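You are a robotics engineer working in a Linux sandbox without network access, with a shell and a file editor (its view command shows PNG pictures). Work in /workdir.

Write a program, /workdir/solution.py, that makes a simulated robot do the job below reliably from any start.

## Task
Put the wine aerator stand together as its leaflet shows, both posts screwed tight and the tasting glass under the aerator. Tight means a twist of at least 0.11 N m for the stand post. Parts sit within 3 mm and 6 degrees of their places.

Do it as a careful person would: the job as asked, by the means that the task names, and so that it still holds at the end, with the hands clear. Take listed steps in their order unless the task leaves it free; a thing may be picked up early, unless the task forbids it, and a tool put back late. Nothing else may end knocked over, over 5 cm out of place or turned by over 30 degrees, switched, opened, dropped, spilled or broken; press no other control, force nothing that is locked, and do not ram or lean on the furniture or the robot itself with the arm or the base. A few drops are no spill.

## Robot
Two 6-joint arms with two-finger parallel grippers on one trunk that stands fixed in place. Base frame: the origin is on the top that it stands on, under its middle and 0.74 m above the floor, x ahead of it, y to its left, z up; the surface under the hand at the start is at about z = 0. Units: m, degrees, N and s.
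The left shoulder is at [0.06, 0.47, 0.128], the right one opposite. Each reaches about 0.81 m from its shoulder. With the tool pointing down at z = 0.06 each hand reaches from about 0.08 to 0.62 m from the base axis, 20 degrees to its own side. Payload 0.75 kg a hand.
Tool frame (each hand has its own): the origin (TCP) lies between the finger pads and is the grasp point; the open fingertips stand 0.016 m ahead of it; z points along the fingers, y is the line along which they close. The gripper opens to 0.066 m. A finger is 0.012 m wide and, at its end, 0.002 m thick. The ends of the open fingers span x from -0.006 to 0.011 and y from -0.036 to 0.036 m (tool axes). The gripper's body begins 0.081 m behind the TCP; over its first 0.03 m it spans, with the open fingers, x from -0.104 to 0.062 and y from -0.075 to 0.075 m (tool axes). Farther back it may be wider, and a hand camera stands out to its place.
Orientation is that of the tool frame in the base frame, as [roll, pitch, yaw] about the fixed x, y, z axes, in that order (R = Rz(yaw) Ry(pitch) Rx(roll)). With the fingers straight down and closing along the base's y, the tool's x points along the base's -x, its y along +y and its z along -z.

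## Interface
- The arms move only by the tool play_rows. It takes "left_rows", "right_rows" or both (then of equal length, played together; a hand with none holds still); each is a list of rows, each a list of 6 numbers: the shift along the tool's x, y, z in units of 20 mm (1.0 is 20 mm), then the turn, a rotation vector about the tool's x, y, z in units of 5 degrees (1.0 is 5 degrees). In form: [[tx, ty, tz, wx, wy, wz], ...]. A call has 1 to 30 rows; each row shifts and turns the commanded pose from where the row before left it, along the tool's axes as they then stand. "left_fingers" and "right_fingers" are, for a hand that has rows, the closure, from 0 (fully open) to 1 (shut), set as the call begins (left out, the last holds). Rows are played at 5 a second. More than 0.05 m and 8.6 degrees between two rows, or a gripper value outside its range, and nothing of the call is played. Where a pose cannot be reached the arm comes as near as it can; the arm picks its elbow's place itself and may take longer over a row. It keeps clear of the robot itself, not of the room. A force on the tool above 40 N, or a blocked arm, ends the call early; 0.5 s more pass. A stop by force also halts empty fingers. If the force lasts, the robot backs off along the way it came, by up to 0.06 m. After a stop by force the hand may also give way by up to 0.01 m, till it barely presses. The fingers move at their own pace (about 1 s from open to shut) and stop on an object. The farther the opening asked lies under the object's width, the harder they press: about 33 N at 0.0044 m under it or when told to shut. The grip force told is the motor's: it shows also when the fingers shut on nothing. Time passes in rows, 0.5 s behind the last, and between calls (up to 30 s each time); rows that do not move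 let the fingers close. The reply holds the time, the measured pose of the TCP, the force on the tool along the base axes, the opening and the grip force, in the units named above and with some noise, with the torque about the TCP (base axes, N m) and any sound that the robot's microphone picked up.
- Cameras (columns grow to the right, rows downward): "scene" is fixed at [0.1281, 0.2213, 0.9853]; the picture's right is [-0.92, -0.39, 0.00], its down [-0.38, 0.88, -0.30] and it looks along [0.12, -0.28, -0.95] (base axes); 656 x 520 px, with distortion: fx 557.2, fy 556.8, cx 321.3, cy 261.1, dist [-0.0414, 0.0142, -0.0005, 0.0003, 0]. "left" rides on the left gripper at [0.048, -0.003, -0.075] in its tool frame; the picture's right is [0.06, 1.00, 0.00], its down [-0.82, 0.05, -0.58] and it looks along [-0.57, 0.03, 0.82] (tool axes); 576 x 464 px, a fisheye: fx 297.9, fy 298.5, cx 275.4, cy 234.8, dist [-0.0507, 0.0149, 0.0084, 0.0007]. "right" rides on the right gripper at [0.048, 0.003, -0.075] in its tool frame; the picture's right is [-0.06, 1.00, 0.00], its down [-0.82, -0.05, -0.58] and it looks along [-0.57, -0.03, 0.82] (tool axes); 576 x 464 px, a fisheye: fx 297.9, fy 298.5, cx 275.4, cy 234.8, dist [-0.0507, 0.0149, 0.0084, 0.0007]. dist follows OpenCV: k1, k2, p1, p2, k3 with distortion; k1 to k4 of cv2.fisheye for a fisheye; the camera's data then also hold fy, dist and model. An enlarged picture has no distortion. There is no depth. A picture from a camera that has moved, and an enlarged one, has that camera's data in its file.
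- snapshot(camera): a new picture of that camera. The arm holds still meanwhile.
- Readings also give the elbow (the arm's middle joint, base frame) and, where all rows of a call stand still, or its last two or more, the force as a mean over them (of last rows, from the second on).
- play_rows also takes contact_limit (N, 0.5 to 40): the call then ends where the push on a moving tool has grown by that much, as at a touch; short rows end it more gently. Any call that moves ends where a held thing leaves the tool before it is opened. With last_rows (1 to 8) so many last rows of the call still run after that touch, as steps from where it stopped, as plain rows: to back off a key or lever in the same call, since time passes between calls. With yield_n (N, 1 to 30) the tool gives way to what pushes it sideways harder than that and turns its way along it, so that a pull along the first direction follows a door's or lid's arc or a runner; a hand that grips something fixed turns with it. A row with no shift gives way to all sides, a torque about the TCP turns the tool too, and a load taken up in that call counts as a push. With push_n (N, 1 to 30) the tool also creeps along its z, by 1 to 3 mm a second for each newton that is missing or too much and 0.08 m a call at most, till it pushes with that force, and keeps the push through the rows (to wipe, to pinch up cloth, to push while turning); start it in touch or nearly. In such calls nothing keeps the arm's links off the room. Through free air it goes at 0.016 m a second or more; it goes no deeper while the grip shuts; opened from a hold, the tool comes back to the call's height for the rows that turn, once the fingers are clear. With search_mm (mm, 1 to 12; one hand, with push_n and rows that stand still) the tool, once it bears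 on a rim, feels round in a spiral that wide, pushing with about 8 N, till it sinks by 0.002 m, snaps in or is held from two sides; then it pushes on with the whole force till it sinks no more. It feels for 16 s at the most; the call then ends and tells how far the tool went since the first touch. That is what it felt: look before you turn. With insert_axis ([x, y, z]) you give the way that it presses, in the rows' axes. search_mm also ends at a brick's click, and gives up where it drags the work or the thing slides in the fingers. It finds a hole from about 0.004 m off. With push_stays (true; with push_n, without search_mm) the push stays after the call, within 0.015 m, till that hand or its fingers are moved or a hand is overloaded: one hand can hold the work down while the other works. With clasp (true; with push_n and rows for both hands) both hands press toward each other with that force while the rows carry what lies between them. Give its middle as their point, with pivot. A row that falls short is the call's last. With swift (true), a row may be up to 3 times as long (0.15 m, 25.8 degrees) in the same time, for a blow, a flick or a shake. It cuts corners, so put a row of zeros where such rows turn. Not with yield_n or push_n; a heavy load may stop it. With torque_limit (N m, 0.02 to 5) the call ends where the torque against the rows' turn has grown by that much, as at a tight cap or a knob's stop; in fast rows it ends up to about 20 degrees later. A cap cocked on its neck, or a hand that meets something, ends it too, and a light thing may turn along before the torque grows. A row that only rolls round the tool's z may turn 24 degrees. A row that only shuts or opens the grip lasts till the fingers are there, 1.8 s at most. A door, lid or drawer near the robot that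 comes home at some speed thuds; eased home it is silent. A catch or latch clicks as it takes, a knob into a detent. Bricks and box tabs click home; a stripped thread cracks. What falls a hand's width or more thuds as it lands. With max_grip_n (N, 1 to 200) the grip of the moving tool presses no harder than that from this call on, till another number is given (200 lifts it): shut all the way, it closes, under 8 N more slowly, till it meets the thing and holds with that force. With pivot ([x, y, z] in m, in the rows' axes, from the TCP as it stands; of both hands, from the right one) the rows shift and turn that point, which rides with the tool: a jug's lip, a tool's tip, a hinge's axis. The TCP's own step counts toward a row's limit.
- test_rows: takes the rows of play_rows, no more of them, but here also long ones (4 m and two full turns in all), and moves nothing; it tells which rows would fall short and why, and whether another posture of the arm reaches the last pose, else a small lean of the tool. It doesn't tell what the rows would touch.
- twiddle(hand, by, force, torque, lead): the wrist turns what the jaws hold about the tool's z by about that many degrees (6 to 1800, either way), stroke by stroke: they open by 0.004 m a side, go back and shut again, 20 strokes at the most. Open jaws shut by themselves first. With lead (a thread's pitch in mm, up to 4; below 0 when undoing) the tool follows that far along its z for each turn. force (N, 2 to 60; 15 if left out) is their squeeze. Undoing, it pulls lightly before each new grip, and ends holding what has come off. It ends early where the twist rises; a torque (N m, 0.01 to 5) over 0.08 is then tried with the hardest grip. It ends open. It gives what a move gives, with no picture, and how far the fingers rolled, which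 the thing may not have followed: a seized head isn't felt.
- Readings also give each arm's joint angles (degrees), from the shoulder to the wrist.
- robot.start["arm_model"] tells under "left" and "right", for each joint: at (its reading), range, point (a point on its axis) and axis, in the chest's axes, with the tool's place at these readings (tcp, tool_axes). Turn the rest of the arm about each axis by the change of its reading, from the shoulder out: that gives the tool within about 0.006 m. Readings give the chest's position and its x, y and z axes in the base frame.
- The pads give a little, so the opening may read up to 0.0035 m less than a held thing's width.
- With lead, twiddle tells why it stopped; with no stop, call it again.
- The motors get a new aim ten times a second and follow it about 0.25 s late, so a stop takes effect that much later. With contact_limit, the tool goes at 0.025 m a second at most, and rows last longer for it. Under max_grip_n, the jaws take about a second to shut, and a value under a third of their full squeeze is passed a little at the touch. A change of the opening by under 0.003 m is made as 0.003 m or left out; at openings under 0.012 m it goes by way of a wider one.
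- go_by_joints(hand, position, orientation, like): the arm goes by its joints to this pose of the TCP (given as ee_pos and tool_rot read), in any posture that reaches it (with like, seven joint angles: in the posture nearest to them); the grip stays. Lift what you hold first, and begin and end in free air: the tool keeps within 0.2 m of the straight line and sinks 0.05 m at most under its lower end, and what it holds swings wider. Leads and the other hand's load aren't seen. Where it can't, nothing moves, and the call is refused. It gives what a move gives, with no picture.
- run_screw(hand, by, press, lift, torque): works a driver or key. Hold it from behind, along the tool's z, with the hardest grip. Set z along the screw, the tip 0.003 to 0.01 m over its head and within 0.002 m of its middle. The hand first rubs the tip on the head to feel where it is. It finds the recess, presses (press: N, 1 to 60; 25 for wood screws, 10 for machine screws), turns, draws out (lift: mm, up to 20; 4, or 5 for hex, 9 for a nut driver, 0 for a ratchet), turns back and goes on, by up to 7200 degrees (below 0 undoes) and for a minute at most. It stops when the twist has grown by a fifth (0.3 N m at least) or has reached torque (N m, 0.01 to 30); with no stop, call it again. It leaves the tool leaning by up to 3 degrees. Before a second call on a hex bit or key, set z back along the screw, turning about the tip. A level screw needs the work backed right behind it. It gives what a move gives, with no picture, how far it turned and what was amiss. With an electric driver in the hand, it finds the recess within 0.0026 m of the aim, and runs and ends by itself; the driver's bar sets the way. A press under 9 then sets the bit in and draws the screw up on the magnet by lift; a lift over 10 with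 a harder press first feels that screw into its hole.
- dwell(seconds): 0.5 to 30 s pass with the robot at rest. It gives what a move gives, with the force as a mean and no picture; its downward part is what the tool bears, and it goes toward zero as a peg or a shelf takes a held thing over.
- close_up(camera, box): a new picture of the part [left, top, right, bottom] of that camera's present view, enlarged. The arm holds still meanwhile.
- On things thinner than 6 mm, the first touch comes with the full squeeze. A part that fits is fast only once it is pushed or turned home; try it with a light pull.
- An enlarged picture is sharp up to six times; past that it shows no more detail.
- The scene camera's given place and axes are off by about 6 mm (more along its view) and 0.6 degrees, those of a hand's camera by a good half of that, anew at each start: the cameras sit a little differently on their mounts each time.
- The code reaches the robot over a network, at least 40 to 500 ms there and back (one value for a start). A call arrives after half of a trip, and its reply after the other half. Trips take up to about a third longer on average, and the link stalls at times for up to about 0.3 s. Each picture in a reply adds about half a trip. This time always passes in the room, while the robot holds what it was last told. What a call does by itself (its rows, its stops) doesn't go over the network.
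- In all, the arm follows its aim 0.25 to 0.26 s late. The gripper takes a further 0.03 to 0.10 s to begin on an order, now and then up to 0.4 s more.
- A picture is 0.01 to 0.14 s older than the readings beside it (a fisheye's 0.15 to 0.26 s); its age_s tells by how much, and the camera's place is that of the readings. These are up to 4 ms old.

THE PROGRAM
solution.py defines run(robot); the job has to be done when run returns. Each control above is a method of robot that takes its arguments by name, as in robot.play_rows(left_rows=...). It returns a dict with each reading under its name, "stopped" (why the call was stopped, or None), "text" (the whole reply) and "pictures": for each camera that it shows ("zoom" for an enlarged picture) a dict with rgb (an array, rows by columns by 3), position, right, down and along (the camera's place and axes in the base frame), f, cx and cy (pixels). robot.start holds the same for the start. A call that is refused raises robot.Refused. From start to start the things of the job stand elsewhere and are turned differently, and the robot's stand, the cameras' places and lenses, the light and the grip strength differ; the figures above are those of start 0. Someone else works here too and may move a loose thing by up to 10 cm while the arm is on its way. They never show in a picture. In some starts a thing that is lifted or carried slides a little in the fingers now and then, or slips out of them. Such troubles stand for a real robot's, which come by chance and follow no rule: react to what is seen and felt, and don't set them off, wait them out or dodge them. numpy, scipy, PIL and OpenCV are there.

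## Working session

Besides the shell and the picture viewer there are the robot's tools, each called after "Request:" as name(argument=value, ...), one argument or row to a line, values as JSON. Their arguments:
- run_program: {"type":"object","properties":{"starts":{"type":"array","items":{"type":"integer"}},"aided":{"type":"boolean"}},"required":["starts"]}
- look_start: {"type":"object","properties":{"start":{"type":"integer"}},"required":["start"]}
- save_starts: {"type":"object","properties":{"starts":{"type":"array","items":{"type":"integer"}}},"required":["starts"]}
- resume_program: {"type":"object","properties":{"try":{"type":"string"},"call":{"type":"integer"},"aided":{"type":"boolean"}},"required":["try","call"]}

Start 0 reads:
time: 0.0
left_ee_pos: [0.3273, 0.1329, 0.2211]
left_tool_rot: [179.1, -0.8, 179.8]
left_ft_force: [0.6, 0.4, 0.5]
left_ft_torque: [0.02, -0.01, 0.01]
left_finger_gap: 0.066
left_finger_force: 0.1
left_joint angles: [51.5, 14.9, 0.0, 71.6, 0.1, 94.7, 51.2]
left_elbow: [0.144, 0.3642, 0.403]
right_ee_pos: [0.3061, -0.1755, 0.2799]
right_tool_rot: [-179.2, -0.9, -179.7]
right_ft_force: [0.0, 0.2, -0.3]
right_ft_torque: [-0.06, -0.01, 0.02]
right_finger_gap: 0.066
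right_finger_force: 0.0
right_joint angles: [50.0, 6.7, 0.0, 71.6, 0.2, 102.9, 49.7]
right_elbow: [0.12, -0.3982, 0.419]
chest position: [0.0001, 0.0001, 0.128]
chest axes: [[1.0, 0.0, 0.0], [0.0, 1.0, 0.0], [0.0, 0.0, 1.0]]
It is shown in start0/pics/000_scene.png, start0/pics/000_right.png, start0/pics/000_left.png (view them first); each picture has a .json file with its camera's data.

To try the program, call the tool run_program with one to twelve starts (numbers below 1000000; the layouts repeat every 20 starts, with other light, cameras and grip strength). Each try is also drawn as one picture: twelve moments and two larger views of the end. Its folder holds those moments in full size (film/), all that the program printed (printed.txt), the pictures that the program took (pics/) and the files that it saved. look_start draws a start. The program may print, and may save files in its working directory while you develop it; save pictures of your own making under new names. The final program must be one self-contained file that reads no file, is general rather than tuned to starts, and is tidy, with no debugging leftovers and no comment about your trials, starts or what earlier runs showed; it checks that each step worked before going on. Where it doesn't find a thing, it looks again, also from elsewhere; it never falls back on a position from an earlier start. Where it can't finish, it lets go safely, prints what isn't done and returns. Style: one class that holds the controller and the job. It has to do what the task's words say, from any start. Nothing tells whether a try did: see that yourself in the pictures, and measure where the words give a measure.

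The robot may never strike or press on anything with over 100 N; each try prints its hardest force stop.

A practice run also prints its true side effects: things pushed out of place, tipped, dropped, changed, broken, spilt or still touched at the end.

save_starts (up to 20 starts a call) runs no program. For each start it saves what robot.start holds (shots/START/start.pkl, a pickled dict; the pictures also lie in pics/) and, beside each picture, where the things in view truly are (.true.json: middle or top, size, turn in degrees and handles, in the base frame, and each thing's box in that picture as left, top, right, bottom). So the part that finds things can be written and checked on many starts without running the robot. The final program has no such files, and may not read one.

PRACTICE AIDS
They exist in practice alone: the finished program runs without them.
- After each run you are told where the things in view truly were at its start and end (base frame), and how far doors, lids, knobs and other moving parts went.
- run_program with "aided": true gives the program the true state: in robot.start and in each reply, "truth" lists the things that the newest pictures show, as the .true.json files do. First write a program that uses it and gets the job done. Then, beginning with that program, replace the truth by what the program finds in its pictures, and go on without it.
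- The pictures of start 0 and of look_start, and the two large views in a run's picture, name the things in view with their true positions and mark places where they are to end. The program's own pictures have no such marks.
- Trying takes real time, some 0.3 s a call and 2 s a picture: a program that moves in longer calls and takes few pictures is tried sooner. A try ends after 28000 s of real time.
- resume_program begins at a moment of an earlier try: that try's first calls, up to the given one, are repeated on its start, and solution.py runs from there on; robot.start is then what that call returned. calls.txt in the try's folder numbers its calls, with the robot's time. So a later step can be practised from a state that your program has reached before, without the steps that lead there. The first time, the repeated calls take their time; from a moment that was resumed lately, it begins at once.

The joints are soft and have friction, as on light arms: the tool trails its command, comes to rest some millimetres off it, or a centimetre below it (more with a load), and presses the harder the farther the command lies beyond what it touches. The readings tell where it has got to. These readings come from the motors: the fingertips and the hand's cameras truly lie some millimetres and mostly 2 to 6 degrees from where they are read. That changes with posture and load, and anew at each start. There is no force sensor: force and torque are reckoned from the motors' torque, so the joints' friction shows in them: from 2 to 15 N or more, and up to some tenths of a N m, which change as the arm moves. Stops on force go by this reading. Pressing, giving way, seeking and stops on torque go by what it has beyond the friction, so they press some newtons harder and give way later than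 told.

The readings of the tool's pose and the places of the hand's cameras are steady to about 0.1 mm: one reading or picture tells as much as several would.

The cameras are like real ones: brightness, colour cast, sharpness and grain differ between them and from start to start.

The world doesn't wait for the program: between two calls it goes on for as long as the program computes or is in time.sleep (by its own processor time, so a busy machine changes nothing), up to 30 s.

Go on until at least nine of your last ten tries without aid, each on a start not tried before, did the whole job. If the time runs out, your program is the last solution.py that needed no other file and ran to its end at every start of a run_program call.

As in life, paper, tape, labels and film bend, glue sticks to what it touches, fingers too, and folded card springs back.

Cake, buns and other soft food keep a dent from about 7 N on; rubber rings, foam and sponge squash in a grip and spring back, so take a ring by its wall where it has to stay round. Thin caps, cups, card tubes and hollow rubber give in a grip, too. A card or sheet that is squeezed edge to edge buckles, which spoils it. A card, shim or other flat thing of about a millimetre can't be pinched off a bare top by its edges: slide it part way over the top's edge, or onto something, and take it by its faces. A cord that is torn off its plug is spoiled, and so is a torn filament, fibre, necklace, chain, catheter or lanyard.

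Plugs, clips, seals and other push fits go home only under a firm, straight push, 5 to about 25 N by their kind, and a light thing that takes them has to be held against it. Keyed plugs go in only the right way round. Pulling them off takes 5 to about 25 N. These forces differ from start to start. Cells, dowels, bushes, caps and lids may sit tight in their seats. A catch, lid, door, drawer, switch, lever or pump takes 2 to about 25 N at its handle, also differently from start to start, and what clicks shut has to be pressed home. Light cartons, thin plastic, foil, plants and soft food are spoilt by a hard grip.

```bash
cd /workdir; ls -laR . | head -50; cat start0/pics/*.json; nproc; free -g; python3 -c "import numpy, scipy, cv2, PIL; print(numpy.__version__, scipy.__version__, cv2.__version__, PIL.__version__)"; python3 --version
```

```text
.:
total 16
drwxr-xr-x  4 agent agent 4096 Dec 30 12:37 .
drwxr-xr-x 22 root  root  4096 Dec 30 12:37 ..
drwxr-xr-x  2 agent agent 4096 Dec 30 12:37 pics
drwxr-xr-x  3 agent agent 4096 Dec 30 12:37 start0

./pics:
total 8
drwxr-xr-x 2 agent agent 4096 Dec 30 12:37 .
drwxr-xr-x 4 agent agent 4096 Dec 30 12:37 ..

./start0:
total 12
drwxr-xr-x 3 agent agent 4096 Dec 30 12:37 .
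drwxr-xr-x 4 agent agent 4096 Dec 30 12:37 ..
drwxr-xr-x 2 agent agent 4096 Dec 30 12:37 pics

./start0/pics:
total 1200
drwxr-xr-x 2 agent agent   4096 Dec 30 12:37 .
drwxr-xr-x 3 agent agent   4096 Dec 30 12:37 ..
-rw-r--r-- 1 agent agent    274 Jan  1  1970 000_left.json
-rw-r--r-- 1 agent agent 310694 Jan  1  1970 000_left.png
-rw-r--r-- 1 agent agent    275 Jan  1  1970 000_right.json
-rw-r--r-- 1 agent agent 372913 Jan  1  1970 000_right.png
-rw-r--r-- 1 agent agent    275 Jan  1  1970 000_scene.json
-rw-r--r-- 1 agent agent 517585 Jan  1  1970 000_scene.png
{"position": [0.2807, 0.1296, 0.2968], "right": [-0.0549, 0.9983, 0.0175], "down": [0.8255, 0.0355, 0.5632], "along": [0.5617, 0.0453, -0.8261], "f": 297.9, "cx": 275.4, "cy": 234.8, "fy": 298.5, "dist": [-0.0507, 0.0149, 0.0084, 0.0007], "model": "fisheye", "age_s": 0.217}{"position": [0.2601, -0.1724, 0.3552], "right": [0.054, 0.9984, -0.0147], "down": [0.8262, -0.0363, 0.5621], "along": [0.5607, -0.0426, -0.827], "f": 297.9, "cx": 275.4, "cy": 234.8, "fy": 298.5, "dist": [-0.0507, 0.0149, 0.0084, 0.0007], "model": "fisheye", "age_s": 0.196}{"position": [0.1281, 0.2213, 0.9853], "right": [-0.919, -0.3942, 0.0], "down": [-0.3755, 0.8754, -0.3044], "along": [0.12, -0.2798, -0.9525], "f": 557.2, "cx": 321.3, "cy": 261.1, "fy": 556.8, "dist": [-0.0414, 0.0142, -0.0005, 0.0003, 0], "model": "radial", "age_s": 0.086}2
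               total        used        free      shared  buff/cache   available
Mem:               3           0           3           0           0           3
Swap:              0           0           0
2.3.5 1.16.1 4.12.0 12.3.0
Python 3.13.15
```

View /workdir/start0/pics/000_scene.png

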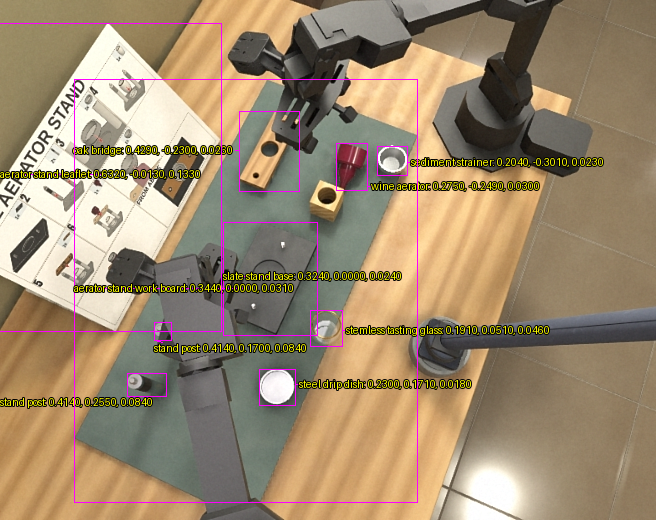

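View /workdir/start0/pics/000_right.png

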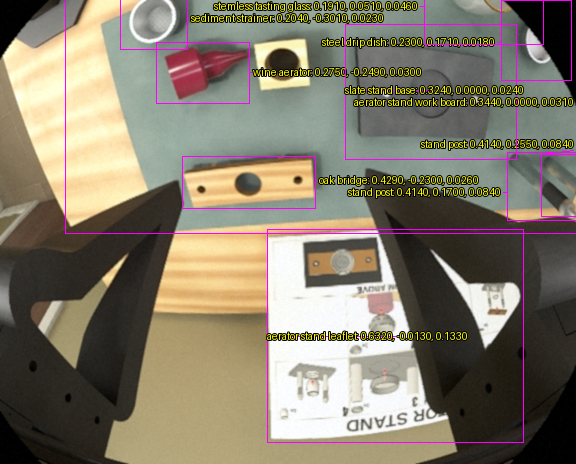

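View /workdir/start0/pics/000_left.png

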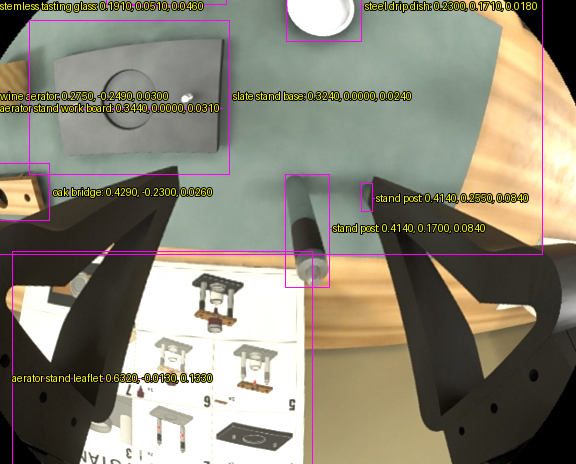

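Request:
save_starts(
  starts=[0,1,2,3,4,5,6,7,8,9,10,11,12,13,14,15,16,17,18,19],
)

```text
shots/0: start.pkl, pics/000_scene.true.json, pics/000_right.true.json, pics/000_left.true.json
shots/1: start.pkl, pics/000_scene.true.json, pics/000_right.true.json, pics/000_left.true.json
shots/2: start.pkl, pics/000_scene.true.json, pics/000_right.true.json, pics/000_left.true.json
shots/3: start.pkl, pics/000_scene.true.json, pics/000_right.true.json, pics/000_left.true.json
shots/4: start.pkl, pics/000_scene.true.json, pics/000_right.true.json, pics/000_left.true.json
shots/5: start.pkl, pics/000_scene.true.json, pics/000_right.true.json, pics/000_left.true.json
shots/6: start.pkl, pics/000_scene.true.json, pics/000_right.true.json, pics/000_left.true.json
shots/7: start.pkl, pics/000_scene.true.json, pics/000_right.true.json, pics/000_left.true.json
shots/8: start.pkl, pics/000_scene.true.json, pics/000_right.true.json, pics/000_left.true.json
shots/9: start.pkl, pics/000_scene.true.json, pics/000_right.true.json, pics/000_left.true.json
shots/10: start.pkl, pics/000_scene.true.json, pics/000_right.true.json, pics/000_left.true.json
shots/11: start.pkl, pics/000_scene.true.json, pics/000_right.true.json, pics/000_left.true.json
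shots/12: start.pkl, pics/000_scene.true.json, pics/000_right.true.json, pics/000_left.true.json
shots/13: start.pkl, pics/000_scene.true.json, pics/000_right.true.json, pics/000_left.true.json
shots/14: start.pkl, pics/000_scene.true.json, pics/000_right.true.json, pics/000_left.true.json
shots/15: start.pkl, pics/000_scene.true.json, pics/000_right.true.json, pics/000_left.true.json
shots/16: start.pkl, pics/000_scene.true.json, pics/000_right.true.json, pics/000_left.true.json
shots/17: start.pkl, pics/000_scene.true.json, pics/000_right.true.json, pics/000_left.true.json
shots/18: start.pkl, pics/000_scene.true.json, pics/000_right.true.json, pics/000_left.true.json
shots/19: start.pkl, pics/000_scene.true.json, pics/000_right.true.json, pics/000_left.true.json
```

Request:
look_start(
  start=1,
)

```text
time: 0.0
left_ee_pos: [0.3273, 0.1324, 0.2204]
left_tool_rot: [179.0, -0.8, 179.8]
left_ft_force: [-1.1, -0.5, -0.2]
left_ft_torque: [-0.01, 0.03, 0.0]
left_finger_gap: 0.066
left_finger_force: 0.1
left_joint angles: [51.6, 15.2, 0.0, 71.3, 0.0, 94.9, 51.4]
left_elbow: [0.1439, 0.3628, 0.4021]
right_ee_pos: [0.3087, -0.1713, 0.2462]
right_tool_rot: [-179.1, -0.7, -179.6]
right_ft_force: [-0.7, -0.5, 0.2]
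right_ft_torque: [-0.01, 0.02, -0.01]
right_finger_gap: 0.066
right_finger_force: 0.1
right_joint angles: [50.2, 6.6, 0.0, 78.3, 0.0, 96.3, 49.8]
right_elbow: [0.1202, -0.3981, 0.4191]
chest position: [-0.0001, -0.0001, 0.1278]
chest axes: [[1.0, 0.0004, 0.0], [-0.0004, 1.0, 0.0], [0.0, 0.0, 1.0]]
pictures: runs/002_start1/pics/000_scene.png, runs/002_start1/pics/000_right.png, runs/002_start1/pics/000_left.png
```

```bash
cd /workdir; ls -R shots/0 runs; cat shots/0/pics/000_scene.true.json; echo; python3 -c "
import pickle
d=pickle.load(open('shots/0/start.pkl','rb'))
for k,v in d.items():
    if k=='pictures':
        for c,p in v.items(): print(c,{a:(b if a!='rgb' else b.shape) for a,b in p.items()})
    else: print(k,repr(v))
"
```

```text
runs:
002_start1

runs/002_start1:
pics

runs/002_start1/pics:
000_left.json
000_left.png
000_right.json
000_right.png
000_scene.json
000_scene.png

shots/0:
pics
start.pkl

shots/0/pics:
000_left.json
000_left.png
000_left.true.json
000_right.json
000_right.png
000_right.true.json
000_scene.json
000_scene.png
000_scene.true.json
{"time_s": 0.0, "things": [{"name": "steel drip dish", "centre": [0.23, 0.171, 0.018], "size": [0.058, 0.058, 0.016], "yaw": -107.0, "tilt": 0, "foot_top_z": [0.01, 0.026], "box": [259, 369, 295, 405]}, {"name": "stemless tasting glass", "centre": [0.191, 0.051, 0.046], "size": [0.056, 0.055, 0.072], "yaw": 41.0, "tilt": 0, "foot_top_z": [0.01, 0.082], "box": [310, 310, 342, 346]}, {"name": "oak bridge", "centre": [0.429, -0.23, 0.026], "size": [0.16, 0.052, 0.012], "yaw": -90.0, "tilt": 0, "foot_top_z": [0.02, 0.032], "box": [239, 111, 299, 191]}, {"name": "wine aerator", "centre": [0.275, -0.249, 0.03], "size": [0.054, 0.054, 0.085], "yaw": -178.0, "tilt": 68, "foot_top_z": [-0.015, 0.076], "box": [336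, 143, 367, 190]}, {"name": "sediment strainer", "centre": [0.204, -0.301, 0.023], "size": [0.056, 0.056, 0.026], "yaw": 33.0, "tilt": 0, "foot_top_z": [0.01, 0.036], "box": [377, 146, 407, 175]}, {"name": "stand post", "centre": [0.414, 0.17, 0.084], "size": [0.022, 0.022, 0.147], "yaw": -90.0, "tilt": 0, "foot_top_z": [0.01, 0.157], "box": [154, 322, 171, 340]}, {"name": "stand post", "centre": [0.414, 0.255, 0.084], "size": [0.022, 0.022, 0.147], "yaw": -90.0, "tilt": 0, "foot_top_z": [0.01, 0.157], "box": [127, 373, 166, 396]}, {"name": "slate stand base", "centre": [0.324, 0.0, 0.024], "size": [0.18, 0.11, 0.028], "yaw": -90.0, "tilt": 0, "foot_top_z": [0.01, 0.038], "box": [223, 222, 317, 335]}, {"name": "aerator stand work board", "centre": [0.344, 0.0, 0.031], "size": [0.77, 0.33, 0.062], "yaw": -90.0, "tilt": 0, "foot_top_z": [0.0, 0.062], "box": [74, 79, 417, 502]}, {"name": "aerator stand leaflet", "centre": [0.632, -0.013, 0.133], "size": [0.42, 0.193, 0.265], "yaw": -90.0, "tilt": 0, "foot_top_z": [0.0, 0.265], "box": [-16, 23, 221, 331]}]}
stopped None
text 'time: 0.0\nleft_ee_pos: [0.3273, 0.1329, 0.2211]\nleft_tool_rot: [179.1, -0.8, 179.8]\nleft_ft_force: [0.6, 0.4, 0.5]\nleft_ft_torque: [0.02, -0.01, 0.01]\nleft_finger_gap: 0.066\nleft_finger_force: 0.1\nleft_joint angles: [51.5, 14.9, 0.0, 71.6, 0.1, 94.7, 51.2]\nleft_elbow: [0.144, 0.3642, 0.403]\nright_ee_pos: [0.3061, -0.1755, 0.2799]\nright_tool_rot: [-179.2, -0.9, -179.7]\nright_ft_force: [0.0, 0.2, -0.3]\nright_ft_torque: [-0.06, -0.01, 0.02]\nright_finger_gap: 0.066\nright_finger_force: 0.0\nright_joint angles: [50.0, 6.7, 0.0, 71.6, 0.2, 102.9, 49.7]\nright_elbow: [0.12, -0.3982, 0.419]\nchest position: [0.0001, 0.0001, 0.128]\nchest axes: [[1.0, 0.0, 0.0], [0.0, 1.0, 0.0], [0.0, 0.0, 1.0]]'
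time 0.0
left_ee_pos [0.3273, 0.1329, 0.2211]
left_tool_rot [179.1, -0.8, 179.8]
left_ft_force [0.6, 0.4, 0.5]
left_ft_torque [0.02, -0.01, 0.01]
left_finger_gap 0.066
left_finger_force 0.1
left_joint angles [51.5, 14.9, 0.0, 71.6, 0.1, 94.7, 51.2]
left_elbow [0.144, 0.3642, 0.403]
right_ee_pos [0.3061, -0.1755, 0.2799]
right_tool_rot [-179.2, -0.9, -179.7]
right_ft_force [0.0, 0.2, -0.3]
right_ft_torque [-0.06, -0.01, 0.02]
right_finger_gap 0.066
right_finger_force 0.0
right_joint angles [50.0, 6.7, 0.0, 71.6, 0.2, 102.9, 49.7]
right_elbow [0.12, -0.3982, 0.419]
chest position [0.0001, 0.0001, 0.128]
chest axes [[1.0, 0.0, 0.0], [0.0, 1.0, 0.0], [0.0, 0.0, 1.0]]
scene {'position': array([0.1281, 0.2213, 0.9853]), 'right': array([-0.919 , -0.3942,  0.    ]), 'down': array([-0.3755,  0.8754, -0.3044]), 'along': array([ 0.12  , -0.2798, -0.9525]), 'f': 557.2, 'cx': 321.3, 'cy': 261.1, 'fy': 556.8, 'dist': array([-0.0414,  0.0142, -0.0005,  0.0003,  0.    ]), 'model': 'radial', 'age_s': 0.086, 'rgb': (520, 656, 3)}
right {'position': array([ 0.2601, -0.1724,  0.3552]), 'right': array([ 0.054 ,  0.9984, -0.0147]), 'down': array([ 0.8262, -0.0363,  0.5621]), 'along': array([ 0.5607, -0.0426, -0.827 ]), 'f': 297.9, 'cx': 275.4, 'cy': 234.8, 'fy': 298.5, 'dist': array([-0.0507,  0.0149,  0.0084,  0.0007]), 'model': 'fisheye', 'age_s': 0.196, 'rgb': (464, 576, 3)}
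left {'position': array([0.2807, 0.1296, 0.2968]), 'right': array([-0.0549,  0.9983,  0.0175]), 'down': array([0.8255, 0.0355, 0.5632]), 'along': array([ 0.5617,  0.0453, -0.8261]), 'f': 297.9, 'cx': 275.4, 'cy': 234.8, 'fy': 298.5, 'dist': array([-0.0507,  0.0149,  0.0084,  0.0007]), 'model': 'fisheye', 'age_s': 0.217, 'rgb': (464, 576, 3)}
arm_model {'left': {'at': [51.54, 14.94, 0.0, 71.56, 0.1, 94.72, 51.25], 'range': [[-175.0, 175.0], [-104.0, 70.0], [0.0, 0.0], [2.0, 178.0], [-175.0, 175.0], [-105.0, 126.0], [-175.0, 175.0]], 'point': [[0.06, 0.47, -0.048], [0.06, 0.47, 0.0], [0.06, 0.47, 0.0], [0.1439, 0.3644, 0.2745], [0.268, 0.2081, 0.2868], [0.3301, 0.1299, 0.2929], [0.3286, 0.1315, 0.1881]], 'axis': [[0.0, 0.0, -1.0], [0.7831, 0.622, 0.0], [0.0, 0.0, 0.0], [0.7831, 0.622, 0.0], [-0.6208, 0.7816, -0.061], [0.7831, 0.6219, -0.0017], [0.0146, -0.0156, 0.9998]], 'slides': [False, False, False, False, False, False, False], 'tcp': [0.3273, 0.133, 0.0932], 'tool_axes': [[-0.9999, 0.0043, 0.0138], [0.0046, 0.9999, 0.0156], [-0.0138, 0.0156, -0.9998]]}, 'right': {'at': [50.03, 6.71, 0.0, 71.62, 0.16, 102.89, 49.68], 'range': [[-175.0, 175.0], [-104.0, 70.0], [0.0, 0.0], [2.0, 178.0], [-175.0, 175.0], [-105.0, 126.0], [-175.0, 175.0]], 'point': [[0.06, -0.47, -0.048], [0.06, -0.47, 0.0], [0.06, -0.47, 0.0], [0.1205, -0.3978, 0.291], [0.2463, -0.2477, 0.3315], [0.3092, -0.1726, 0.3517], [0.3075, -0.1742, 0.247]], 'axis': [[0.0, 0.0, 1.0], [-0.7664, 0.6423, 0.0], [0.0, 0.0, 0.0], [-0.7664, 0.6423, 0.0], [0.629, 0.7506, 0.2023], [-0.7668, 0.6419, 0.0028], [-0.0158, -0.0145, -0.9998]], 'slides': [False, False, False, False, False, False, False], 'tcp': [0.3061, -0.1755, 0.152], 'tool_axes': [[-0.9999, -0.0059, 0.0151], [-0.0061, 0.9999, -0.0144], [-0.015, -0.0145, -0.9998]]}}
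```

View /workdir/runs/002_start1/pics/000_scene.png

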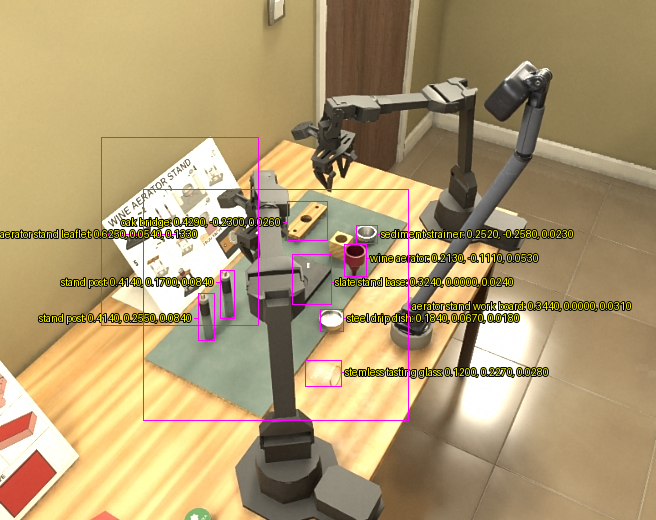

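```bash
cd /workdir; cat > tab.py <<'E'
import json,pickle,glob
import numpy as np
rows={}
for s in range(20):
    seen={}
    for c in ['scene','left','right']:
        for t in json.load(open(f'shots/{s}/pics/000_{c}.true.json'))['things']:
            seen[(t['name'],tuple(t['centre']))]=t
    for (n,_),t in seen.items():
        rows.setdefault(n,[]).append((s,t))
for n,l in rows.items():
    print(n)
    for s,t in l: print('  ',s,t['centre'],t['size'],t['yaw'],t['tilt'],t['foot_top_z'],{k:v for k,v in t.items() if k not in('name','centre','size','yaw','tilt','foot_top_z','box')} or '')
for s in range(20):
    d=pickle.load(open(f'shots/{s}/start.pkl','rb'))
    p=d['pictures']['scene']
    print(s,p['position'],p['along'],p['f'],p['rgb'].shape,d['left_ee_pos'],d['right_ee_pos'],d['chest position'],d['arm_model']['left']['point'][1], d['pictures']['left']['f'],d['pictures']['left']['rgb'].shape)
E
python3 tab.py
```

```text
steel drip dish
   0 [0.23, 0.171, 0.018] [0.058, 0.058, 0.016] -107.0 0 [0.01, 0.026] 
   1 [0.184, 0.067, 0.018] [0.058, 0.058, 0.016] -57.0 0 [0.01, 0.026] 
   2 [0.131, 0.077, 0.018] [0.058, 0.058, 0.016] -25.0 0 [0.01, 0.026] 
   3 [0.288, 0.186, 0.018] [0.058, 0.058, 0.016] 96.0 0 [0.01, 0.026] 
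   4 [0.186, 0.18, 0.018] [0.058, 0.058, 0.016] 21.0 0 [0.01, 0.026] 
   5 [0.186, 0.228, 0.018] [0.058, 0.058, 0.016] 7.0 0 [0.01, 0.026] 
   6 [0.216, -0.126, 0.018] [0.058, 0.058, 0.016] 126.0 0 [0.01, 0.026] 
   7 [0.274, 0.17, 0.018] [0.058, 0.058, 0.016] -90.0 0 [0.01, 0.026] 
   8 [0.177, 0.141, 0.018] [0.058, 0.058, 0.016] -160.0 22 [-0.004, 0.039] 
   9 [0.125, -0.046, 0.017] [0.058, 0.058, 0.016] -47.0 20 [-0.005, 0.038] 
   10 [0.229, 0.123, 0.018] [0.058, 0.058, 0.016] 157.0 0 [0.01, 0.026] 
   11 [0.225, 0.149, 0.018] [0.058, 0.058, 0.016] 99.0 0 [0.01, 0.026] 
   12 [0.262, 0.133, 0.018] [0.058, 0.058, 0.016] 71.0 0 [0.01, 0.026] 
   13 [0.185, 0.13, 0.018] [0.058, 0.058, 0.016] -34.0 0 [0.01, 0.026] 
   14 [0.199, 0.046, 0.018] [0.058, 0.058, 0.016] -63.0 0 [0.01, 0.026] 
   15 [0.214, 0.009, 0.018] [0.058, 0.058, 0.016] 103.0 0 [0.01, 0.026] 
   16 [0.184, 0.183, 0.018] [0.058, 0.058, 0.016] 177.0 0 [0.01, 0.026] 
   17 [0.181, -0.062, 0.018] [0.058, 0.058, 0.016] -15.0 0 [0.01, 0.026] 
   18 [0.186, 0.249, 0.018] [0.058, 0.058, 0.016] -17.0 0 [0.01, 0.026] 
   19 [0.246, 0.158, 0.018] [0.058, 0.058, 0.016] -112.0 0 [0.01, 0.026] 
stemless tasting glass
   0 [0.191, 0.051, 0.046] [0.056, 0.055, 0.072] 41.0 0 [0.01, 0.082] 
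   1 [0.12, 0.227, 0.028] [0.056, 0.055, 0.072] 80.0 78 [-0.018, 0.074] 
   2 [0.136, 0.23, 0.046] [0.056, 0.055, 0.072] 103.0 0 [0.01, 0.082] 
   3 [0.183, 0.145, 0.046] [0.056, 0.055, 0.072] 70.0 0 [0.01, 0.082] 
   4 [0.234, 0.085, 0.046] [0.056, 0.055, 0.072] -170.0 0 [0.01, 0.082] 
   5 [0.279, 0.176, 0.046] [0.056, 0.055, 0.072] -130.0 0 [0.01, 0.082] 
   6 [0.22, 0.02, 0.046] [0.056, 0.055, 0.072] 84.0 0 [0.01, 0.082] 
   7 [0.267, 0.276, 0.046] [0.056, 0.055, 0.072] -79.0 0 [0.01, 0.082] 
   8 [0.185, 0.246, 0.046] [0.056, 0.055, 0.072] 113.0 0 [0.01, 0.082] 
   9 [0.135, 0.233, 0.046] [0.056, 0.055, 0.072] -79.0 0 [0.01, 0.082] 
   10 [0.192, -0.034, 0.046] [0.056, 0.055, 0.072] 33.0 0 [0.01, 0.082] 
   11 [0.217, -0.014, 0.046] [0.056, 0.055, 0.072] -81.0 0 [0.01, 0.082] 
   12 [0.248, 0.236, 0.046] [0.056, 0.055, 0.072] 103.0 0 [0.01, 0.082] 
   13 [0.279, 0.153, 0.046] [0.056, 0.055, 0.072] 103.0 0 [0.01, 0.082] 
   14 [0.212, 0.164, 0.046] [0.056, 0.055, 0.072] -46.0 0 [0.01, 0.082] 
   15 [0.209, 0.341, 0.046] [0.056, 0.055, 0.072] -168.0 0 [0.01, 0.082] 
   16 [0.087, 0.035, 0.027] [0.056, 0.055, 0.072] 89.0 78 [-0.013, 0.067] 
   17 [0.235, 0.278, 0.046] [0.056, 0.055, 0.072] -101.0 0 [0.01, 0.082] 
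   18 [0.285, 0.166, 0.046] [0.056, 0.055, 0.072] -167.0 0 [0.01, 0.082] 
   19 [0.233, 0.263, 0.046] [0.056, 0.055, 0.072] -175.0 0 [0.01, 0.082] 
oak bridge
   0 [0.429, -0.23, 0.026] [0.16, 0.052, 0.012] -90.0 0 [0.02, 0.032] 
   1 [0.429, -0.23, 0.026] [0.16, 0.052, 0.012] -90.0 0 [0.02, 0.032] 
   2 [0.379, -0.23, 0.026] [0.16, 0.052, 0.012] -90.0 0 [0.02, 0.032] 
   3 [0.429, -0.23, 0.026] [0.16, 0.052, 0.012] -90.0 0 [0.02, 0.032] 
   4 [0.429, -0.28, 0.026] [0.16, 0.052, 0.012] -90.0 0 [0.02, 0.032] 
   5 [0.429, -0.23, 0.026] [0.16, 0.052, 0.012] -90.0 0 [0.02, 0.032] 
   6 [0.429, -0.28, 0.026] [0.16, 0.052, 0.012] -90.0 0 [0.02, 0.032] 
   7 [0.429, -0.23, 0.026] [0.16, 0.052, 0.012] -90.0 0 [0.02, 0.032] 
   8 [0.429, -0.23, 0.026] [0.16, 0.052, 0.012] -90.0 0 [0.02, 0.032] 
   9 [0.379, -0.23, 0.026] [0.16, 0.052, 0.012] -90.0 0 [0.02, 0.032] 
   10 [0.429, -0.28, 0.026] [0.16, 0.052, 0.012] -90.0 0 [0.02, 0.032] 
   11 [0.429, -0.23, 0.026] [0.16, 0.052, 0.012] -90.0 0 [0.02, 0.032] 
   12 [0.429, -0.28, 0.026] [0.16, 0.052, 0.012] -90.0 0 [0.02, 0.032] 
   13 [0.429, -0.23, 0.026] [0.16, 0.052, 0.012] -90.0 0 [0.02, 0.032] 
   14 [0.429, -0.23, 0.026] [0.16, 0.052, 0.012] -90.0 0 [0.02, 0.032] 
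   15 [0.429, -0.18, 0.026] [0.16, 0.052, 0.012] -90.0 0 [0.02, 0.032] 
   16 [0.379, -0.23, 0.026] [0.16, 0.052, 0.012] -90.0 0 [0.02, 0.032] 
   17 [0.429, -0.23, 0.026] [0.16, 0.052, 0.012] -90.0 0 [0.02, 0.032] 
   18 [0.429, -0.23, 0.026] [0.16, 0.052, 0.012] -90.0 0 [0.02, 0.032] 
   19 [0.429, -0.23, 0.026] [0.16, 0.052, 0.012] -90.0 0 [0.02, 0.032] 
wine aerator
   0 [0.275, -0.249, 0.03] [0.054, 0.054, 0.085] -178.0 68 [-0.015, 0.076] 
   1 [0.213, -0.111, 0.053] [0.054, 0.054, 0.085] 159.0 0 [0.01, 0.095] 
   2 [0.167, -0.272, 0.053] [0.054, 0.054, 0.085] -145.0 0 [0.01, 0.095] 
   3 [0.206, -0.009, 0.053] [0.054, 0.054, 0.085] -123.0 0 [0.01, 0.095] 
   4 [0.216, -0.113, 0.053] [0.054, 0.054, 0.085] 51.0 0 [0.01, 0.095] 
   5 [0.193, 0.115, 0.053] [0.054, 0.054, 0.085] -173.0 0 [0.01, 0.095] 
   6 [0.196, -0.34, 0.053] [0.054, 0.054, 0.085] 131.0 0 [0.01, 0.095] 
   7 [0.207, -0.256, 0.053] [0.054, 0.054, 0.085] -157.0 0 [0.01, 0.095] 
   8 [0.188, -0.061, 0.053] [0.054, 0.054, 0.085] 9.0 0 [0.01, 0.095] 
   9 [0.234, -0.17, 0.055] [0.054, 0.054, 0.085] -90.0 0 [0.012, 0.097] 
   10 [0.183, -0.294, 0.053] [0.054, 0.054, 0.085] 180.0 0 [0.01, 0.095] 
   11 [0.191, -0.262, 0.053] [0.054, 0.054, 0.085] 23.0 0 [0.01, 0.095] 
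   12 [0.192, -0.025, 0.053] [0.054, 0.054, 0.085] -169.0 0 [0.01, 0.095] 
   13 [0.207, -0.034, 0.053] [0.054, 0.054, 0.085] -169.0 0 [0.01, 0.095] 
   14 [0.194, -0.286, 0.053] [0.054, 0.054, 0.085] -113.0 0 [0.01, 0.095] 
   15 [0.247, -0.212, 0.053] [0.054, 0.054, 0.085] 0.0 0 [0.01, 0.095] 
   16 [0.142, -0.117, 0.053] [0.054, 0.054, 0.085] -38.0 0 [0.01, 0.095] 
   17 [0.209, -0.148, 0.03] [0.054, 0.054, 0.085] -88.0 68 [-0.015, 0.076] 
   18 [0.203, -0.142, 0.053] [0.054, 0.054, 0.085] 59.0 0 [0.01, 0.095] 
   19 [0.184, -0.146, 0.053] [0.054, 0.054, 0.085] 131.0 0 [0.01, 0.095] 
sediment strainer
   0 [0.204, -0.301, 0.023] [0.056, 0.056, 0.026] 33.0 0 [0.01, 0.036] 
   1 [0.252, -0.258, 0.023] [0.056, 0.056, 0.026] 121.0 0 [0.01, 0.036] 
   2 [0.169, -0.021, 0.023] [0.056, 0.056, 0.026] -168.0 0 [0.01, 0.036] 
   3 [0.197, -0.265, 0.023] [0.056, 0.056, 0.026] -153.0 0 [0.01, 0.036] 
   4 [0.244, -0.33, 0.023] [0.056, 0.056, 0.026] -56.0 0 [0.01, 0.036] 
   5 [0.245, -0.25, 0.023] [0.056, 0.056, 0.026] 16.0 0 [0.01, 0.036] 
   6 [0.234, -0.251, 0.023] [0.056, 0.056, 0.026] 2.0 0 [0.01, 0.036] 
   7 [0.24, -0.356, 0.023] [0.056, 0.056, 0.026] -116.0 0 [0.01, 0.036] 
   8 [0.197, -0.268, 0.023] [0.056, 0.056, 0.026] 160.0 0 [0.01, 0.036] 
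   9 [0.198, -0.266, 0.023] [0.056, 0.056, 0.026] -29.0 0 [0.01, 0.036] 
   10 [0.279, -0.377, 0.023] [0.056, 0.056, 0.026] -21.0 0 [0.01, 0.036] 
   11 [0.171, -0.14, 0.021] [0.056, 0.056, 0.026] -18.0 37 [-0.01, 0.051] 
   12 [0.281, -0.306, 0.023] [0.056, 0.056, 0.026] -105.0 0 [0.01, 0.036] 
   13 [0.265, -0.336, 0.023] [0.056, 0.056, 0.026] 93.0 0 [0.01, 0.036] 
   14 [0.212, -0.07, 0.023] [0.056, 0.056, 0.026] -123.0 0 [0.01, 0.036] 
   15 [0.28, -0.286, 0.023] [0.056, 0.056, 0.026] 97.0 0 [0.01, 0.036] 
   16 [0.187, -0.259, 0.023] [0.056, 0.056, 0.026] -90.0 0 [0.01, 0.036] 
   17 [0.261, -0.273, 0.023] [0.056, 0.056, 0.026] 111.0 0 [0.01, 0.036] 
   18 [0.222, -0.249, 0.023] [0.056, 0.056, 0.026] -95.0 0 [0.01, 0.036] 
   19 [0.22, -0.309, 0.023] [0.056, 0.056, 0.026] -175.0 0 [0.01, 0.036] 
stand post
   0 [0.414, 0.17, 0.084] [0.022, 0.022, 0.147] -90.0 0 [0.01, 0.157] 
   0 [0.414, 0.255, 0.084] [0.022, 0.022, 0.147] -90.0 0 [0.01, 0.157] 
   1 [0.414, 0.17, 0.084] [0.022, 0.022, 0.147] -90.0 0 [0.01, 0.157] 
   1 [0.414, 0.255, 0.084] [0.022, 0.022, 0.147] -90.0 0 [0.01, 0.157] 
   2 [0.364, 0.17, 0.084] [0.022, 0.022, 0.147] -90.0 0 [0.01, 0.157] 
   2 [0.364, 0.255, 0.084] [0.022, 0.022, 0.147] -90.0 0 [0.01, 0.157] 
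   3 [0.414, 0.17, 0.084] [0.022, 0.022, 0.147] -90.0 0 [0.01, 0.157] 
   3 [0.414, 0.255, 0.084] [0.022, 0.022, 0.147] -90.0 0 [0.01, 0.157] 
   4 [0.414, 0.12, 0.084] [0.022, 0.022, 0.147] -90.0 0 [0.01, 0.157] 
   4 [0.414, 0.205, 0.084] [0.022, 0.022, 0.147] -90.0 0 [0.01, 0.157] 
   5 [0.414, 0.17, 0.084] [0.022, 0.022, 0.147] -90.0 0 [0.01, 0.157] 
   5 [0.414, 0.255, 0.084] [0.022, 0.022, 0.147] -90.0 0 [0.01, 0.157] 
   6 [0.414, 0.12, 0.084] [0.022, 0.022, 0.147] -90.0 0 [0.01, 0.157] 
   6 [0.414, 0.205, 0.084] [0.022, 0.022, 0.147] -90.0 0 [0.01, 0.157] 
   7 [0.414, 0.17, 0.084] [0.022, 0.022, 0.147] -90.0 0 [0.01, 0.157] 
   7 [0.414, 0.255, 0.084] [0.022, 0.022, 0.147] -90.0 0 [0.01, 0.157] 
   8 [0.414, 0.17, 0.084] [0.022, 0.022, 0.147] -90.0 0 [0.01, 0.157] 
   8 [0.414, 0.255, 0.084] [0.022, 0.022, 0.147] -90.0 0 [0.01, 0.157] 
   9 [0.364, 0.17, 0.084] [0.022, 0.022, 0.147] -90.0 0 [0.01, 0.157] 
   9 [0.364, 0.255, 0.084] [0.022, 0.022, 0.147] -90.0 0 [0.01, 0.157] 
   10 [0.414, 0.12, 0.084] [0.022, 0.022, 0.147] -90.0 0 [0.01, 0.157] 
   10 [0.414, 0.205, 0.084] [0.022, 0.022, 0.147] -90.0 0 [0.01, 0.157] 
   11 [0.414, 0.17, 0.084] [0.022, 0.022, 0.147] -90.0 0 [0.01, 0.157] 
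   11 [0.414, 0.255, 0.084] [0.022, 0.022, 0.147] -90.0 0 [0.01, 0.157] 
   12 [0.414, 0.12, 0.084] [0.022, 0.022, 0.147] -90.0 0 [0.01, 0.157] 
   12 [0.414, 0.205, 0.084] [0.022, 0.022, 0.147] -90.0 0 [0.01, 0.157] 
   13 [0.414, 0.17, 0.084] [0.022, 0.022, 0.147] -90.0 0 [0.01, 0.157] 
   13 [0.414, 0.255, 0.084] [0.022, 0.022, 0.147] -90.0 0 [0.01, 0.157] 
   14 [0.414, 0.17, 0.084] [0.022, 0.022, 0.147] -90.0 0 [0.01, 0.157] 
   14 [0.414, 0.255, 0.084] [0.022, 0.022, 0.147] -90.0 0 [0.01, 0.157] 
   15 [0.414, 0.22, 0.084] [0.022, 0.022, 0.147] -90.0 0 [0.01, 0.157] 
   15 [0.414, 0.305, 0.084] [0.022, 0.022, 0.147] -90.0 0 [0.01, 0.157] 
   16 [0.364, 0.17, 0.084] [0.022, 0.022, 0.147] -90.0 0 [0.01, 0.157] 
   16 [0.364, 0.255, 0.084] [0.022, 0.022, 0.147] -90.0 0 [0.01, 0.157] 
   17 [0.414, 0.17, 0.084] [0.022, 0.022, 0.147] -90.0 0 [0.01, 0.157] 
   17 [0.414, 0.255, 0.084] [0.022, 0.022, 0.147] -90.0 0 [0.01, 0.157] 
   18 [0.414, 0.17, 0.084] [0.022, 0.022, 0.147] -90.0 0 [0.01, 0.157] 
   18 [0.414, 0.255, 0.084] [0.022, 0.022, 0.147] -90.0 0 [0.01, 0.157] 
   19 [0.414, 0.17, 0.084] [0.022, 0.022, 0.147] -90.0 0 [0.01, 0.157] 
   19 [0.414, 0.255, 0.084] [0.022, 0.022, 0.147] -90.0 0 [0.01, 0.157] 
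slate stand base
   0 [0.324, 0.0, 0.024] [0.18, 0.11, 0.028] -90.0 0 [0.01, 0.038] 
   1 [0.324, 0.0, 0.024] [0.18, 0.11, 0.028] -90.0 0 [0.01, 0.038] 
   2 [0.274, 0.0, 0.024] [0.18, 0.11, 0.028] -90.0 0 [0.01, 0.038] 
   3 [0.324, 0.0, 0.024] [0.18, 0.11, 0.028] -90.0 0 [0.01, 0.038] 
   4 [0.324, -0.05, 0.024] [0.18, 0.11, 0.028] -90.0 0 [0.01, 0.038] 
   5 [0.324, 0.0, 0.024] [0.18, 0.11, 0.028] -90.0 0 [0.01, 0.038] 
   6 [0.324, -0.05, 0.024] [0.18, 0.11, 0.028] -90.0 0 [0.01, 0.038] 
   7 [0.324, 0.0, 0.024] [0.18, 0.11, 0.028] -90.0 0 [0.01, 0.038] 
   8 [0.324, 0.0, 0.024] [0.18, 0.11, 0.028] -90.0 0 [0.01, 0.038] 
   9 [0.274, 0.0, 0.024] [0.18, 0.11, 0.028] -90.0 0 [0.01, 0.038] 
   10 [0.324, -0.05, 0.024] [0.18, 0.11, 0.028] -90.0 0 [0.01, 0.038] 
   11 [0.324, 0.0, 0.024] [0.18, 0.11, 0.028] -90.0 0 [0.01, 0.038] 
   12 [0.324, -0.05, 0.024] [0.18, 0.11, 0.028] -90.0 0 [0.01, 0.038] 
   13 [0.324, 0.0, 0.024] [0.18, 0.11, 0.028] -90.0 0 [0.01, 0.038] 
   14 [0.324, 0.0, 0.024] [0.18, 0.11, 0.028] -90.0 0 [0.01, 0.038] 
   15 [0.324, 0.05, 0.024] [0.18, 0.11, 0.028] -90.0 0 [0.01, 0.038] 
   16 [0.274, 0.0, 0.024] [0.18, 0.11, 0.028] -90.0 0 [0.01, 0.038] 
   17 [0.324, 0.0, 0.024] [0.18, 0.11, 0.028] -90.0 0 [0.01, 0.038] 
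   18 [0.324, 0.0, 0.024] [0.18, 0.11, 0.028] -90.0 0 [0.01, 0.038] 
   19 [0.324, 0.0, 0.024] [0.18, 0.11, 0.028] -90.0 0 [0.01, 0.038] 
aerator stand work board
   0 [0.344, 0.0, 0.031] [0.77, 0.33, 0.062] -90.0 0 [0.0, 0.062] 
   1 [0.344, 0.0, 0.031] [0.77, 0.33, 0.062] -90.0 0 [0.0, 0.062] 
   2 [0.294, 0.0, 0.031] [0.77, 0.33, 0.062] -90.0 0 [0.0, 0.062] 
   3 [0.344, 0.0, 0.031] [0.77, 0.33, 0.062] -90.0 0 [0.0, 0.062] 
   4 [0.344, -0.05, 0.031] [0.77, 0.33, 0.062] -90.0 0 [0.0, 0.062] 
   5 [0.344, 0.0, 0.031] [0.77, 0.33, 0.062] -90.0 0 [0.0, 0.062] 
   6 [0.344, -0.05, 0.031] [0.77, 0.33, 0.062] -90.0 0 [0.0, 0.062] 
   7 [0.344, 0.0, 0.031] [0.77, 0.33, 0.062] -90.0 0 [0.0, 0.062] 
   8 [0.344, 0.0, 0.031] [0.77, 0.33, 0.062] -90.0 0 [0.0, 0.062] 
   9 [0.294, 0.0, 0.031] [0.77, 0.33, 0.062] -90.0 0 [0.0, 0.062] 
   10 [0.344, -0.05, 0.031] [0.77, 0.33, 0.062] -90.0 0 [0.0, 0.062] 
   11 [0.344, 0.0, 0.031] [0.77, 0.33, 0.062] -90.0 0 [0.0, 0.062] 
   12 [0.344, -0.05, 0.031] [0.77, 0.33, 0.062] -90.0 0 [0.0, 0.062] 
   13 [0.344, 0.0, 0.031] [0.77, 0.33, 0.062] -90.0 0 [0.0, 0.062] 
   14 [0.344, 0.0, 0.031] [0.77, 0.33, 0.062] -90.0 0 [0.0, 0.062] 
   15 [0.344, 0.05, 0.031] [0.77, 0.33, 0.062] -90.0 0 [0.0, 0.062] 
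   16 [0.294, 0.0, 0.031] [0.77, 0.33, 0.062] -90.0 0 [0.0, 0.062] 
   17 [0.344, 0.0, 0.031] [0.77, 0.33, 0.062] -90.0 0 [0.0, 0.062] 
   18 [0.344, 0.0, 0.031] [0.77, 0.33, 0.062] -90.0 0 [0.0, 0.062] 
   19 [0.344, 0.0, 0.031] [0.77, 0.33, 0.062] -90.0 0 [0.0, 0.062] 
aerator stand leaflet
   0 [0.632, -0.013, 0.133] [0.42, 0.193, 0.265] -90.0 0 [0.0, 0.265] 
   1 [0.625, 0.054, 0.133] [0.42, 0.193, 0.265] -90.0 0 [0.0, 0.265] 
   2 [0.577, -0.001, 0.133] [0.42, 0.193, 0.265] -89.0 0 [0.0, 0.265] 
   3 [0.632, -0.084, 0.133] [0.42, 0.193, 0.265] -92.0 0 [0.0, 0.265] 
   4 [0.63, -0.033, 0.133] [0.42, 0.193, 0.265] -88.0 0 [0.0, 0.265] 
   5 [0.632, -0.012, 0.133] [0.42, 0.193, 0.265] -89.0 0 [0.0, 0.265] 
   7 [0.629, 0.0, 0.133] [0.42, 0.193, 0.265] -90.0 0 [0.0, 0.265] 
   8 [0.622, -0.033, 0.133] [0.42, 0.193, 0.265] -90.0 0 [0.0, 0.265] 
   9 [0.583, -0.029, 0.133] [0.42, 0.193, 0.265] -92.0 0 [0.0, 0.265] 
   10 [0.636, -0.08, 0.133] [0.42, 0.193, 0.265] -90.0 0 [0.0, 0.265] 
   11 [0.631, 0.001, 0.133] [0.42, 0.193, 0.265] -88.0 0 [0.0, 0.265] 
   12 [0.635, -0.01, 0.133] [0.42, 0.193, 0.265] -90.0 0 [0.0, 0.265] 
   13 [0.628, -0.007, 0.133] [0.42, 0.193, 0.265] -91.0 0 [0.0, 0.265] 
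   14 [0.631, -0.002, 0.133] [0.42, 0.193, 0.265] -90.0 0 [0.0, 0.265] 
   15 [0.631, -0.014, 0.133] [0.42, 0.193, 0.265] -90.0 0 [0.0, 0.265] 
   16 [0.582, -0.016, 0.133] [0.42, 0.193, 0.265] -92.0 0 [0.0, 0.265] 
   17 [0.635, -0.019, 0.133] [0.42, 0.193, 0.265] -90.0 0 [0.0, 0.265] 
   18 [0.631, 0.062, 0.133] [0.42, 0.193, 0.265] -89.0 0 [0.0, 0.265] 
   19 [0.629, 0.0, 0.133] [0.42, 0.193, 0.265] -90.0 0 [0.0, 0.265] 
tasting box leaflet
   6 [0.552, 0.81, 0.133] [0.42, 0.193, 0.265] -90.0 0 [0.0, 0.265] 
sealed tea tin
   6 [0.154, 0.595, 0.011] [0.05, 0.05, 0.022] -90.0 0 [0.0, 0.022] 
0 [0.1281 0.2213 0.9853] [ 0.12   -0.2798 -0.9525] 557.2 (520, 656, 3) [0.3273, 0.1329, 0.2211] [0.3061, -0.1755, 0.2799] [0.0001, 0.0001, 0.128] [0.06, 0.47, 0.0] 297.9 (464, 576, 3)
1 [-0.3393  1.0519  1.2251] [ 0.363  -0.6403 -0.6769] 672.0 (520, 656, 3) [0.3273, 0.1324, 0.2204] [0.3087, -0.1713, 0.2462] [-0.0001, -0.0001, 0.1278] [0.06, 0.47, 0.0] 297.9 (464, 576, 3)
2 [-0.42   -0.9473  1.3441] [ 0.3722  0.5655 -0.736 ] 672.0 (520, 656, 3) [0.2675, 0.1101, 0.281] [0.3276, -0.1283, 0.2212] [-0.0001, -0.0, 0.1281] [0.06, 0.47, 0.0] 297.9 (464, 576, 3)
3 [-0.4786  0.9709  1.2004] [ 0.4397 -0.6237 -0.6463] 672.0 (520, 656, 3) [0.3358, 0.1066, 0.2203] [0.3238, -0.1398, 0.2586] [-0.0001, -0.0001, 0.128] [0.06, 0.47, 0.0] 297.9 (464, 576, 3)
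4 [-0.235   1.0457  1.2157] [ 0.299  -0.6801 -0.6694] 672.0 (520, 656, 3) [0.3481, 0.054, 0.2199] [0.3387, -0.2448, 0.252] [-0.0, -0.0, 0.128] [0.06, 0.47, 0.0] 297.9 (464, 576, 3)
5 [-0.363  -1.4705  1.5772] [ 0.3241  0.6826 -0.655 ] 672.0 (520, 656, 3) [0.3111, 0.1691, 0.2465] [0.3677, -0.1973, 0.221] [0.0001, -0.0, 0.128] [0.06, 0.47, 0.0] 297.9 (464, 576, 3)
6 [-0.3484  0.7527  1.2179] [ 0.4899 -0.4741 -0.7316] 672.0 (520, 656, 3) [0.3869, 0.6277, 0.211] [0.2774, -0.2202, 0.312] [-0.0, -0.0, 0.128] [0.06, 0.47, 0.0] 297.9 (464, 576, 3)
7 [-0.4514 -0.9971  1.2802] [ 0.4247  0.5759 -0.6985] 672.0 (520, 656, 3) [0.3379, 0.1031, 0.2568] [0.3238, -0.139, 0.2513] [0.0001, -0.0001, 0.1281] [0.06, 0.47, 0.0] 297.9 (464, 576, 3)
8 [-0.0301  0.5038  0.8197] [ 0.3076 -0.5797 -0.7545] 563.3 (520, 656, 3) [0.3236, 0.1405, 0.2209] [0.3252, -0.1357, 0.249] [-0.0001, 0.0, 0.1279] [0.06, 0.47, 0.0] 297.9 (464, 576, 3)
9 [-0.5363 -1.1109  1.1058] [ 0.4713  0.6743 -0.5685] 672.0 (520, 656, 3) [0.3468, 0.0597, 0.2194] [0.3036, -0.1807, 0.2441] [0.0, -0.0002, 0.1279] [0.06, 0.47, 0.0] 297.9 (464, 576, 3)
10 [-0.5607 -1.5886  1.3828] [ 0.3796  0.7124 -0.5903] 672.0 (520, 656, 3) [0.3444, 0.076, 0.2197] [0.3502, -0.2278, 0.2219] [-0.0001, 0.0, 0.1279] [0.06, 0.47, 0.0] 297.9 (464, 576, 3)
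11 [0.0924 0.2766 0.9685] [ 0.1875 -0.357  -0.9151] 564.3 (520, 656, 3) [0.3302, 0.1252, 0.2209] [0.2647, -0.1149, 0.2744] [0.0, 0.0, 0.128] [0.06, 0.47, 0.0] 297.9 (464, 576, 3)
12 [-0.4764 -1.6503  1.3052] [ 0.3527  0.7551 -0.5527] 672.0 (520, 656, 3) [0.3435, 0.078, 0.2201] [0.3538, -0.2227, 0.2223] [-0.0001, -0.0002, 0.128] [0.06, 0.47, 0.0] 297.9 (464, 576, 3)
13 [0.0238 0.3985 0.8688] [ 0.2917 -0.4945 -0.8187] 564.5 (520, 656, 3) [0.3459, 0.0681, 0.2198] [0.3608, -0.2089, 0.2215] [0.0001, 0.0001, 0.128] [0.06, 0.47, 0.0] 297.9 (464, 576, 3)
14 [-0.4216 -0.6875  1.4726] [ 0.4288  0.3965 -0.8117] 672.0 (520, 656, 3) [0.37, 0.1936, 0.2211] [0.315, -0.1585, 0.2215] [0.0001, -0.0002, 0.1278] [0.06, 0.47, 0.0] 297.9 (464, 576, 3)
15 [-0.5104 -1.3125  1.597 ] [ 0.3734  0.6168 -0.6929] 672.0 (520, 656, 3) [0.3265, 0.1364, 0.2747] [0.3008, -0.186, 0.2712] [-0.0001, 0.0001, 0.128] [0.06, 0.47, 0.0] 297.9 (464, 576, 3)
16 [-0.1152  0.2796  0.9017] [ 0.374  -0.3415 -0.8623] 494.7 (520, 656, 3) [0.3244, 0.1395, 0.221] [0.3947, -0.4716, 0.2151] [0.0, -0.0001, 0.128] [0.06, 0.47, 0.0] 297.9 (464, 576, 3)
17 [0.0758 0.0991 1.0312] [ 0.2234 -0.1381 -0.9649] 559.9 (520, 656, 3) [0.3482, 0.0548, 0.2198] [0.3098, -0.1687, 0.2846] [0.0, 0.0001, 0.128] [0.06, 0.47, 0.0] 297.9 (464, 576, 3)
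18 [-0.2319 -0.6503  1.0928] [ 0.3772  0.5562 -0.7405] 672.0 (520, 656, 3) [0.3232, 0.1416, 0.2215] [0.3194, -0.1488, 0.2214] [-0.0, 0.0, 0.1281] [0.06, 0.47, 0.0] 297.9 (464, 576, 3)
19 [-0.7591  1.2132  1.5558] [ 0.4615 -0.5881 -0.6642] 672.0 (520, 656, 3) [0.3219, 0.1446, 0.2204] [0.312, -0.1649, 0.268] [-0.0, -0.0002, 0.1282] [0.06, 0.47, 0.0] 297.9 (464, 576, 3)
```

```bash
cd /workdir; mkdir -p v; cat > mont.py <<'E'
import pickle,numpy as np,cv2,sys
from PIL import Image
for k in range(0,20,6):
    ims=[]
    for s in range(k,min(k+6,20)):
        d=pickle.load(open(f'shots/{s}/start.pkl','rb'))
        im=d['pictures']['scene']['rgb'].copy()
        cv2.putText(im,str(s),(5,30),0,1,(255,0,0),2)
        ims.append(im)
    while len(ims)<6: ims.append(np.zeros_like(ims[0]))
    Image.fromarray(np.vstack([np.hstack(ims[:3]),np.hstack(ims[3:])])).save(f'v/scene{k}.png')
E
python3 mont.py
```

```text
(no output)
```

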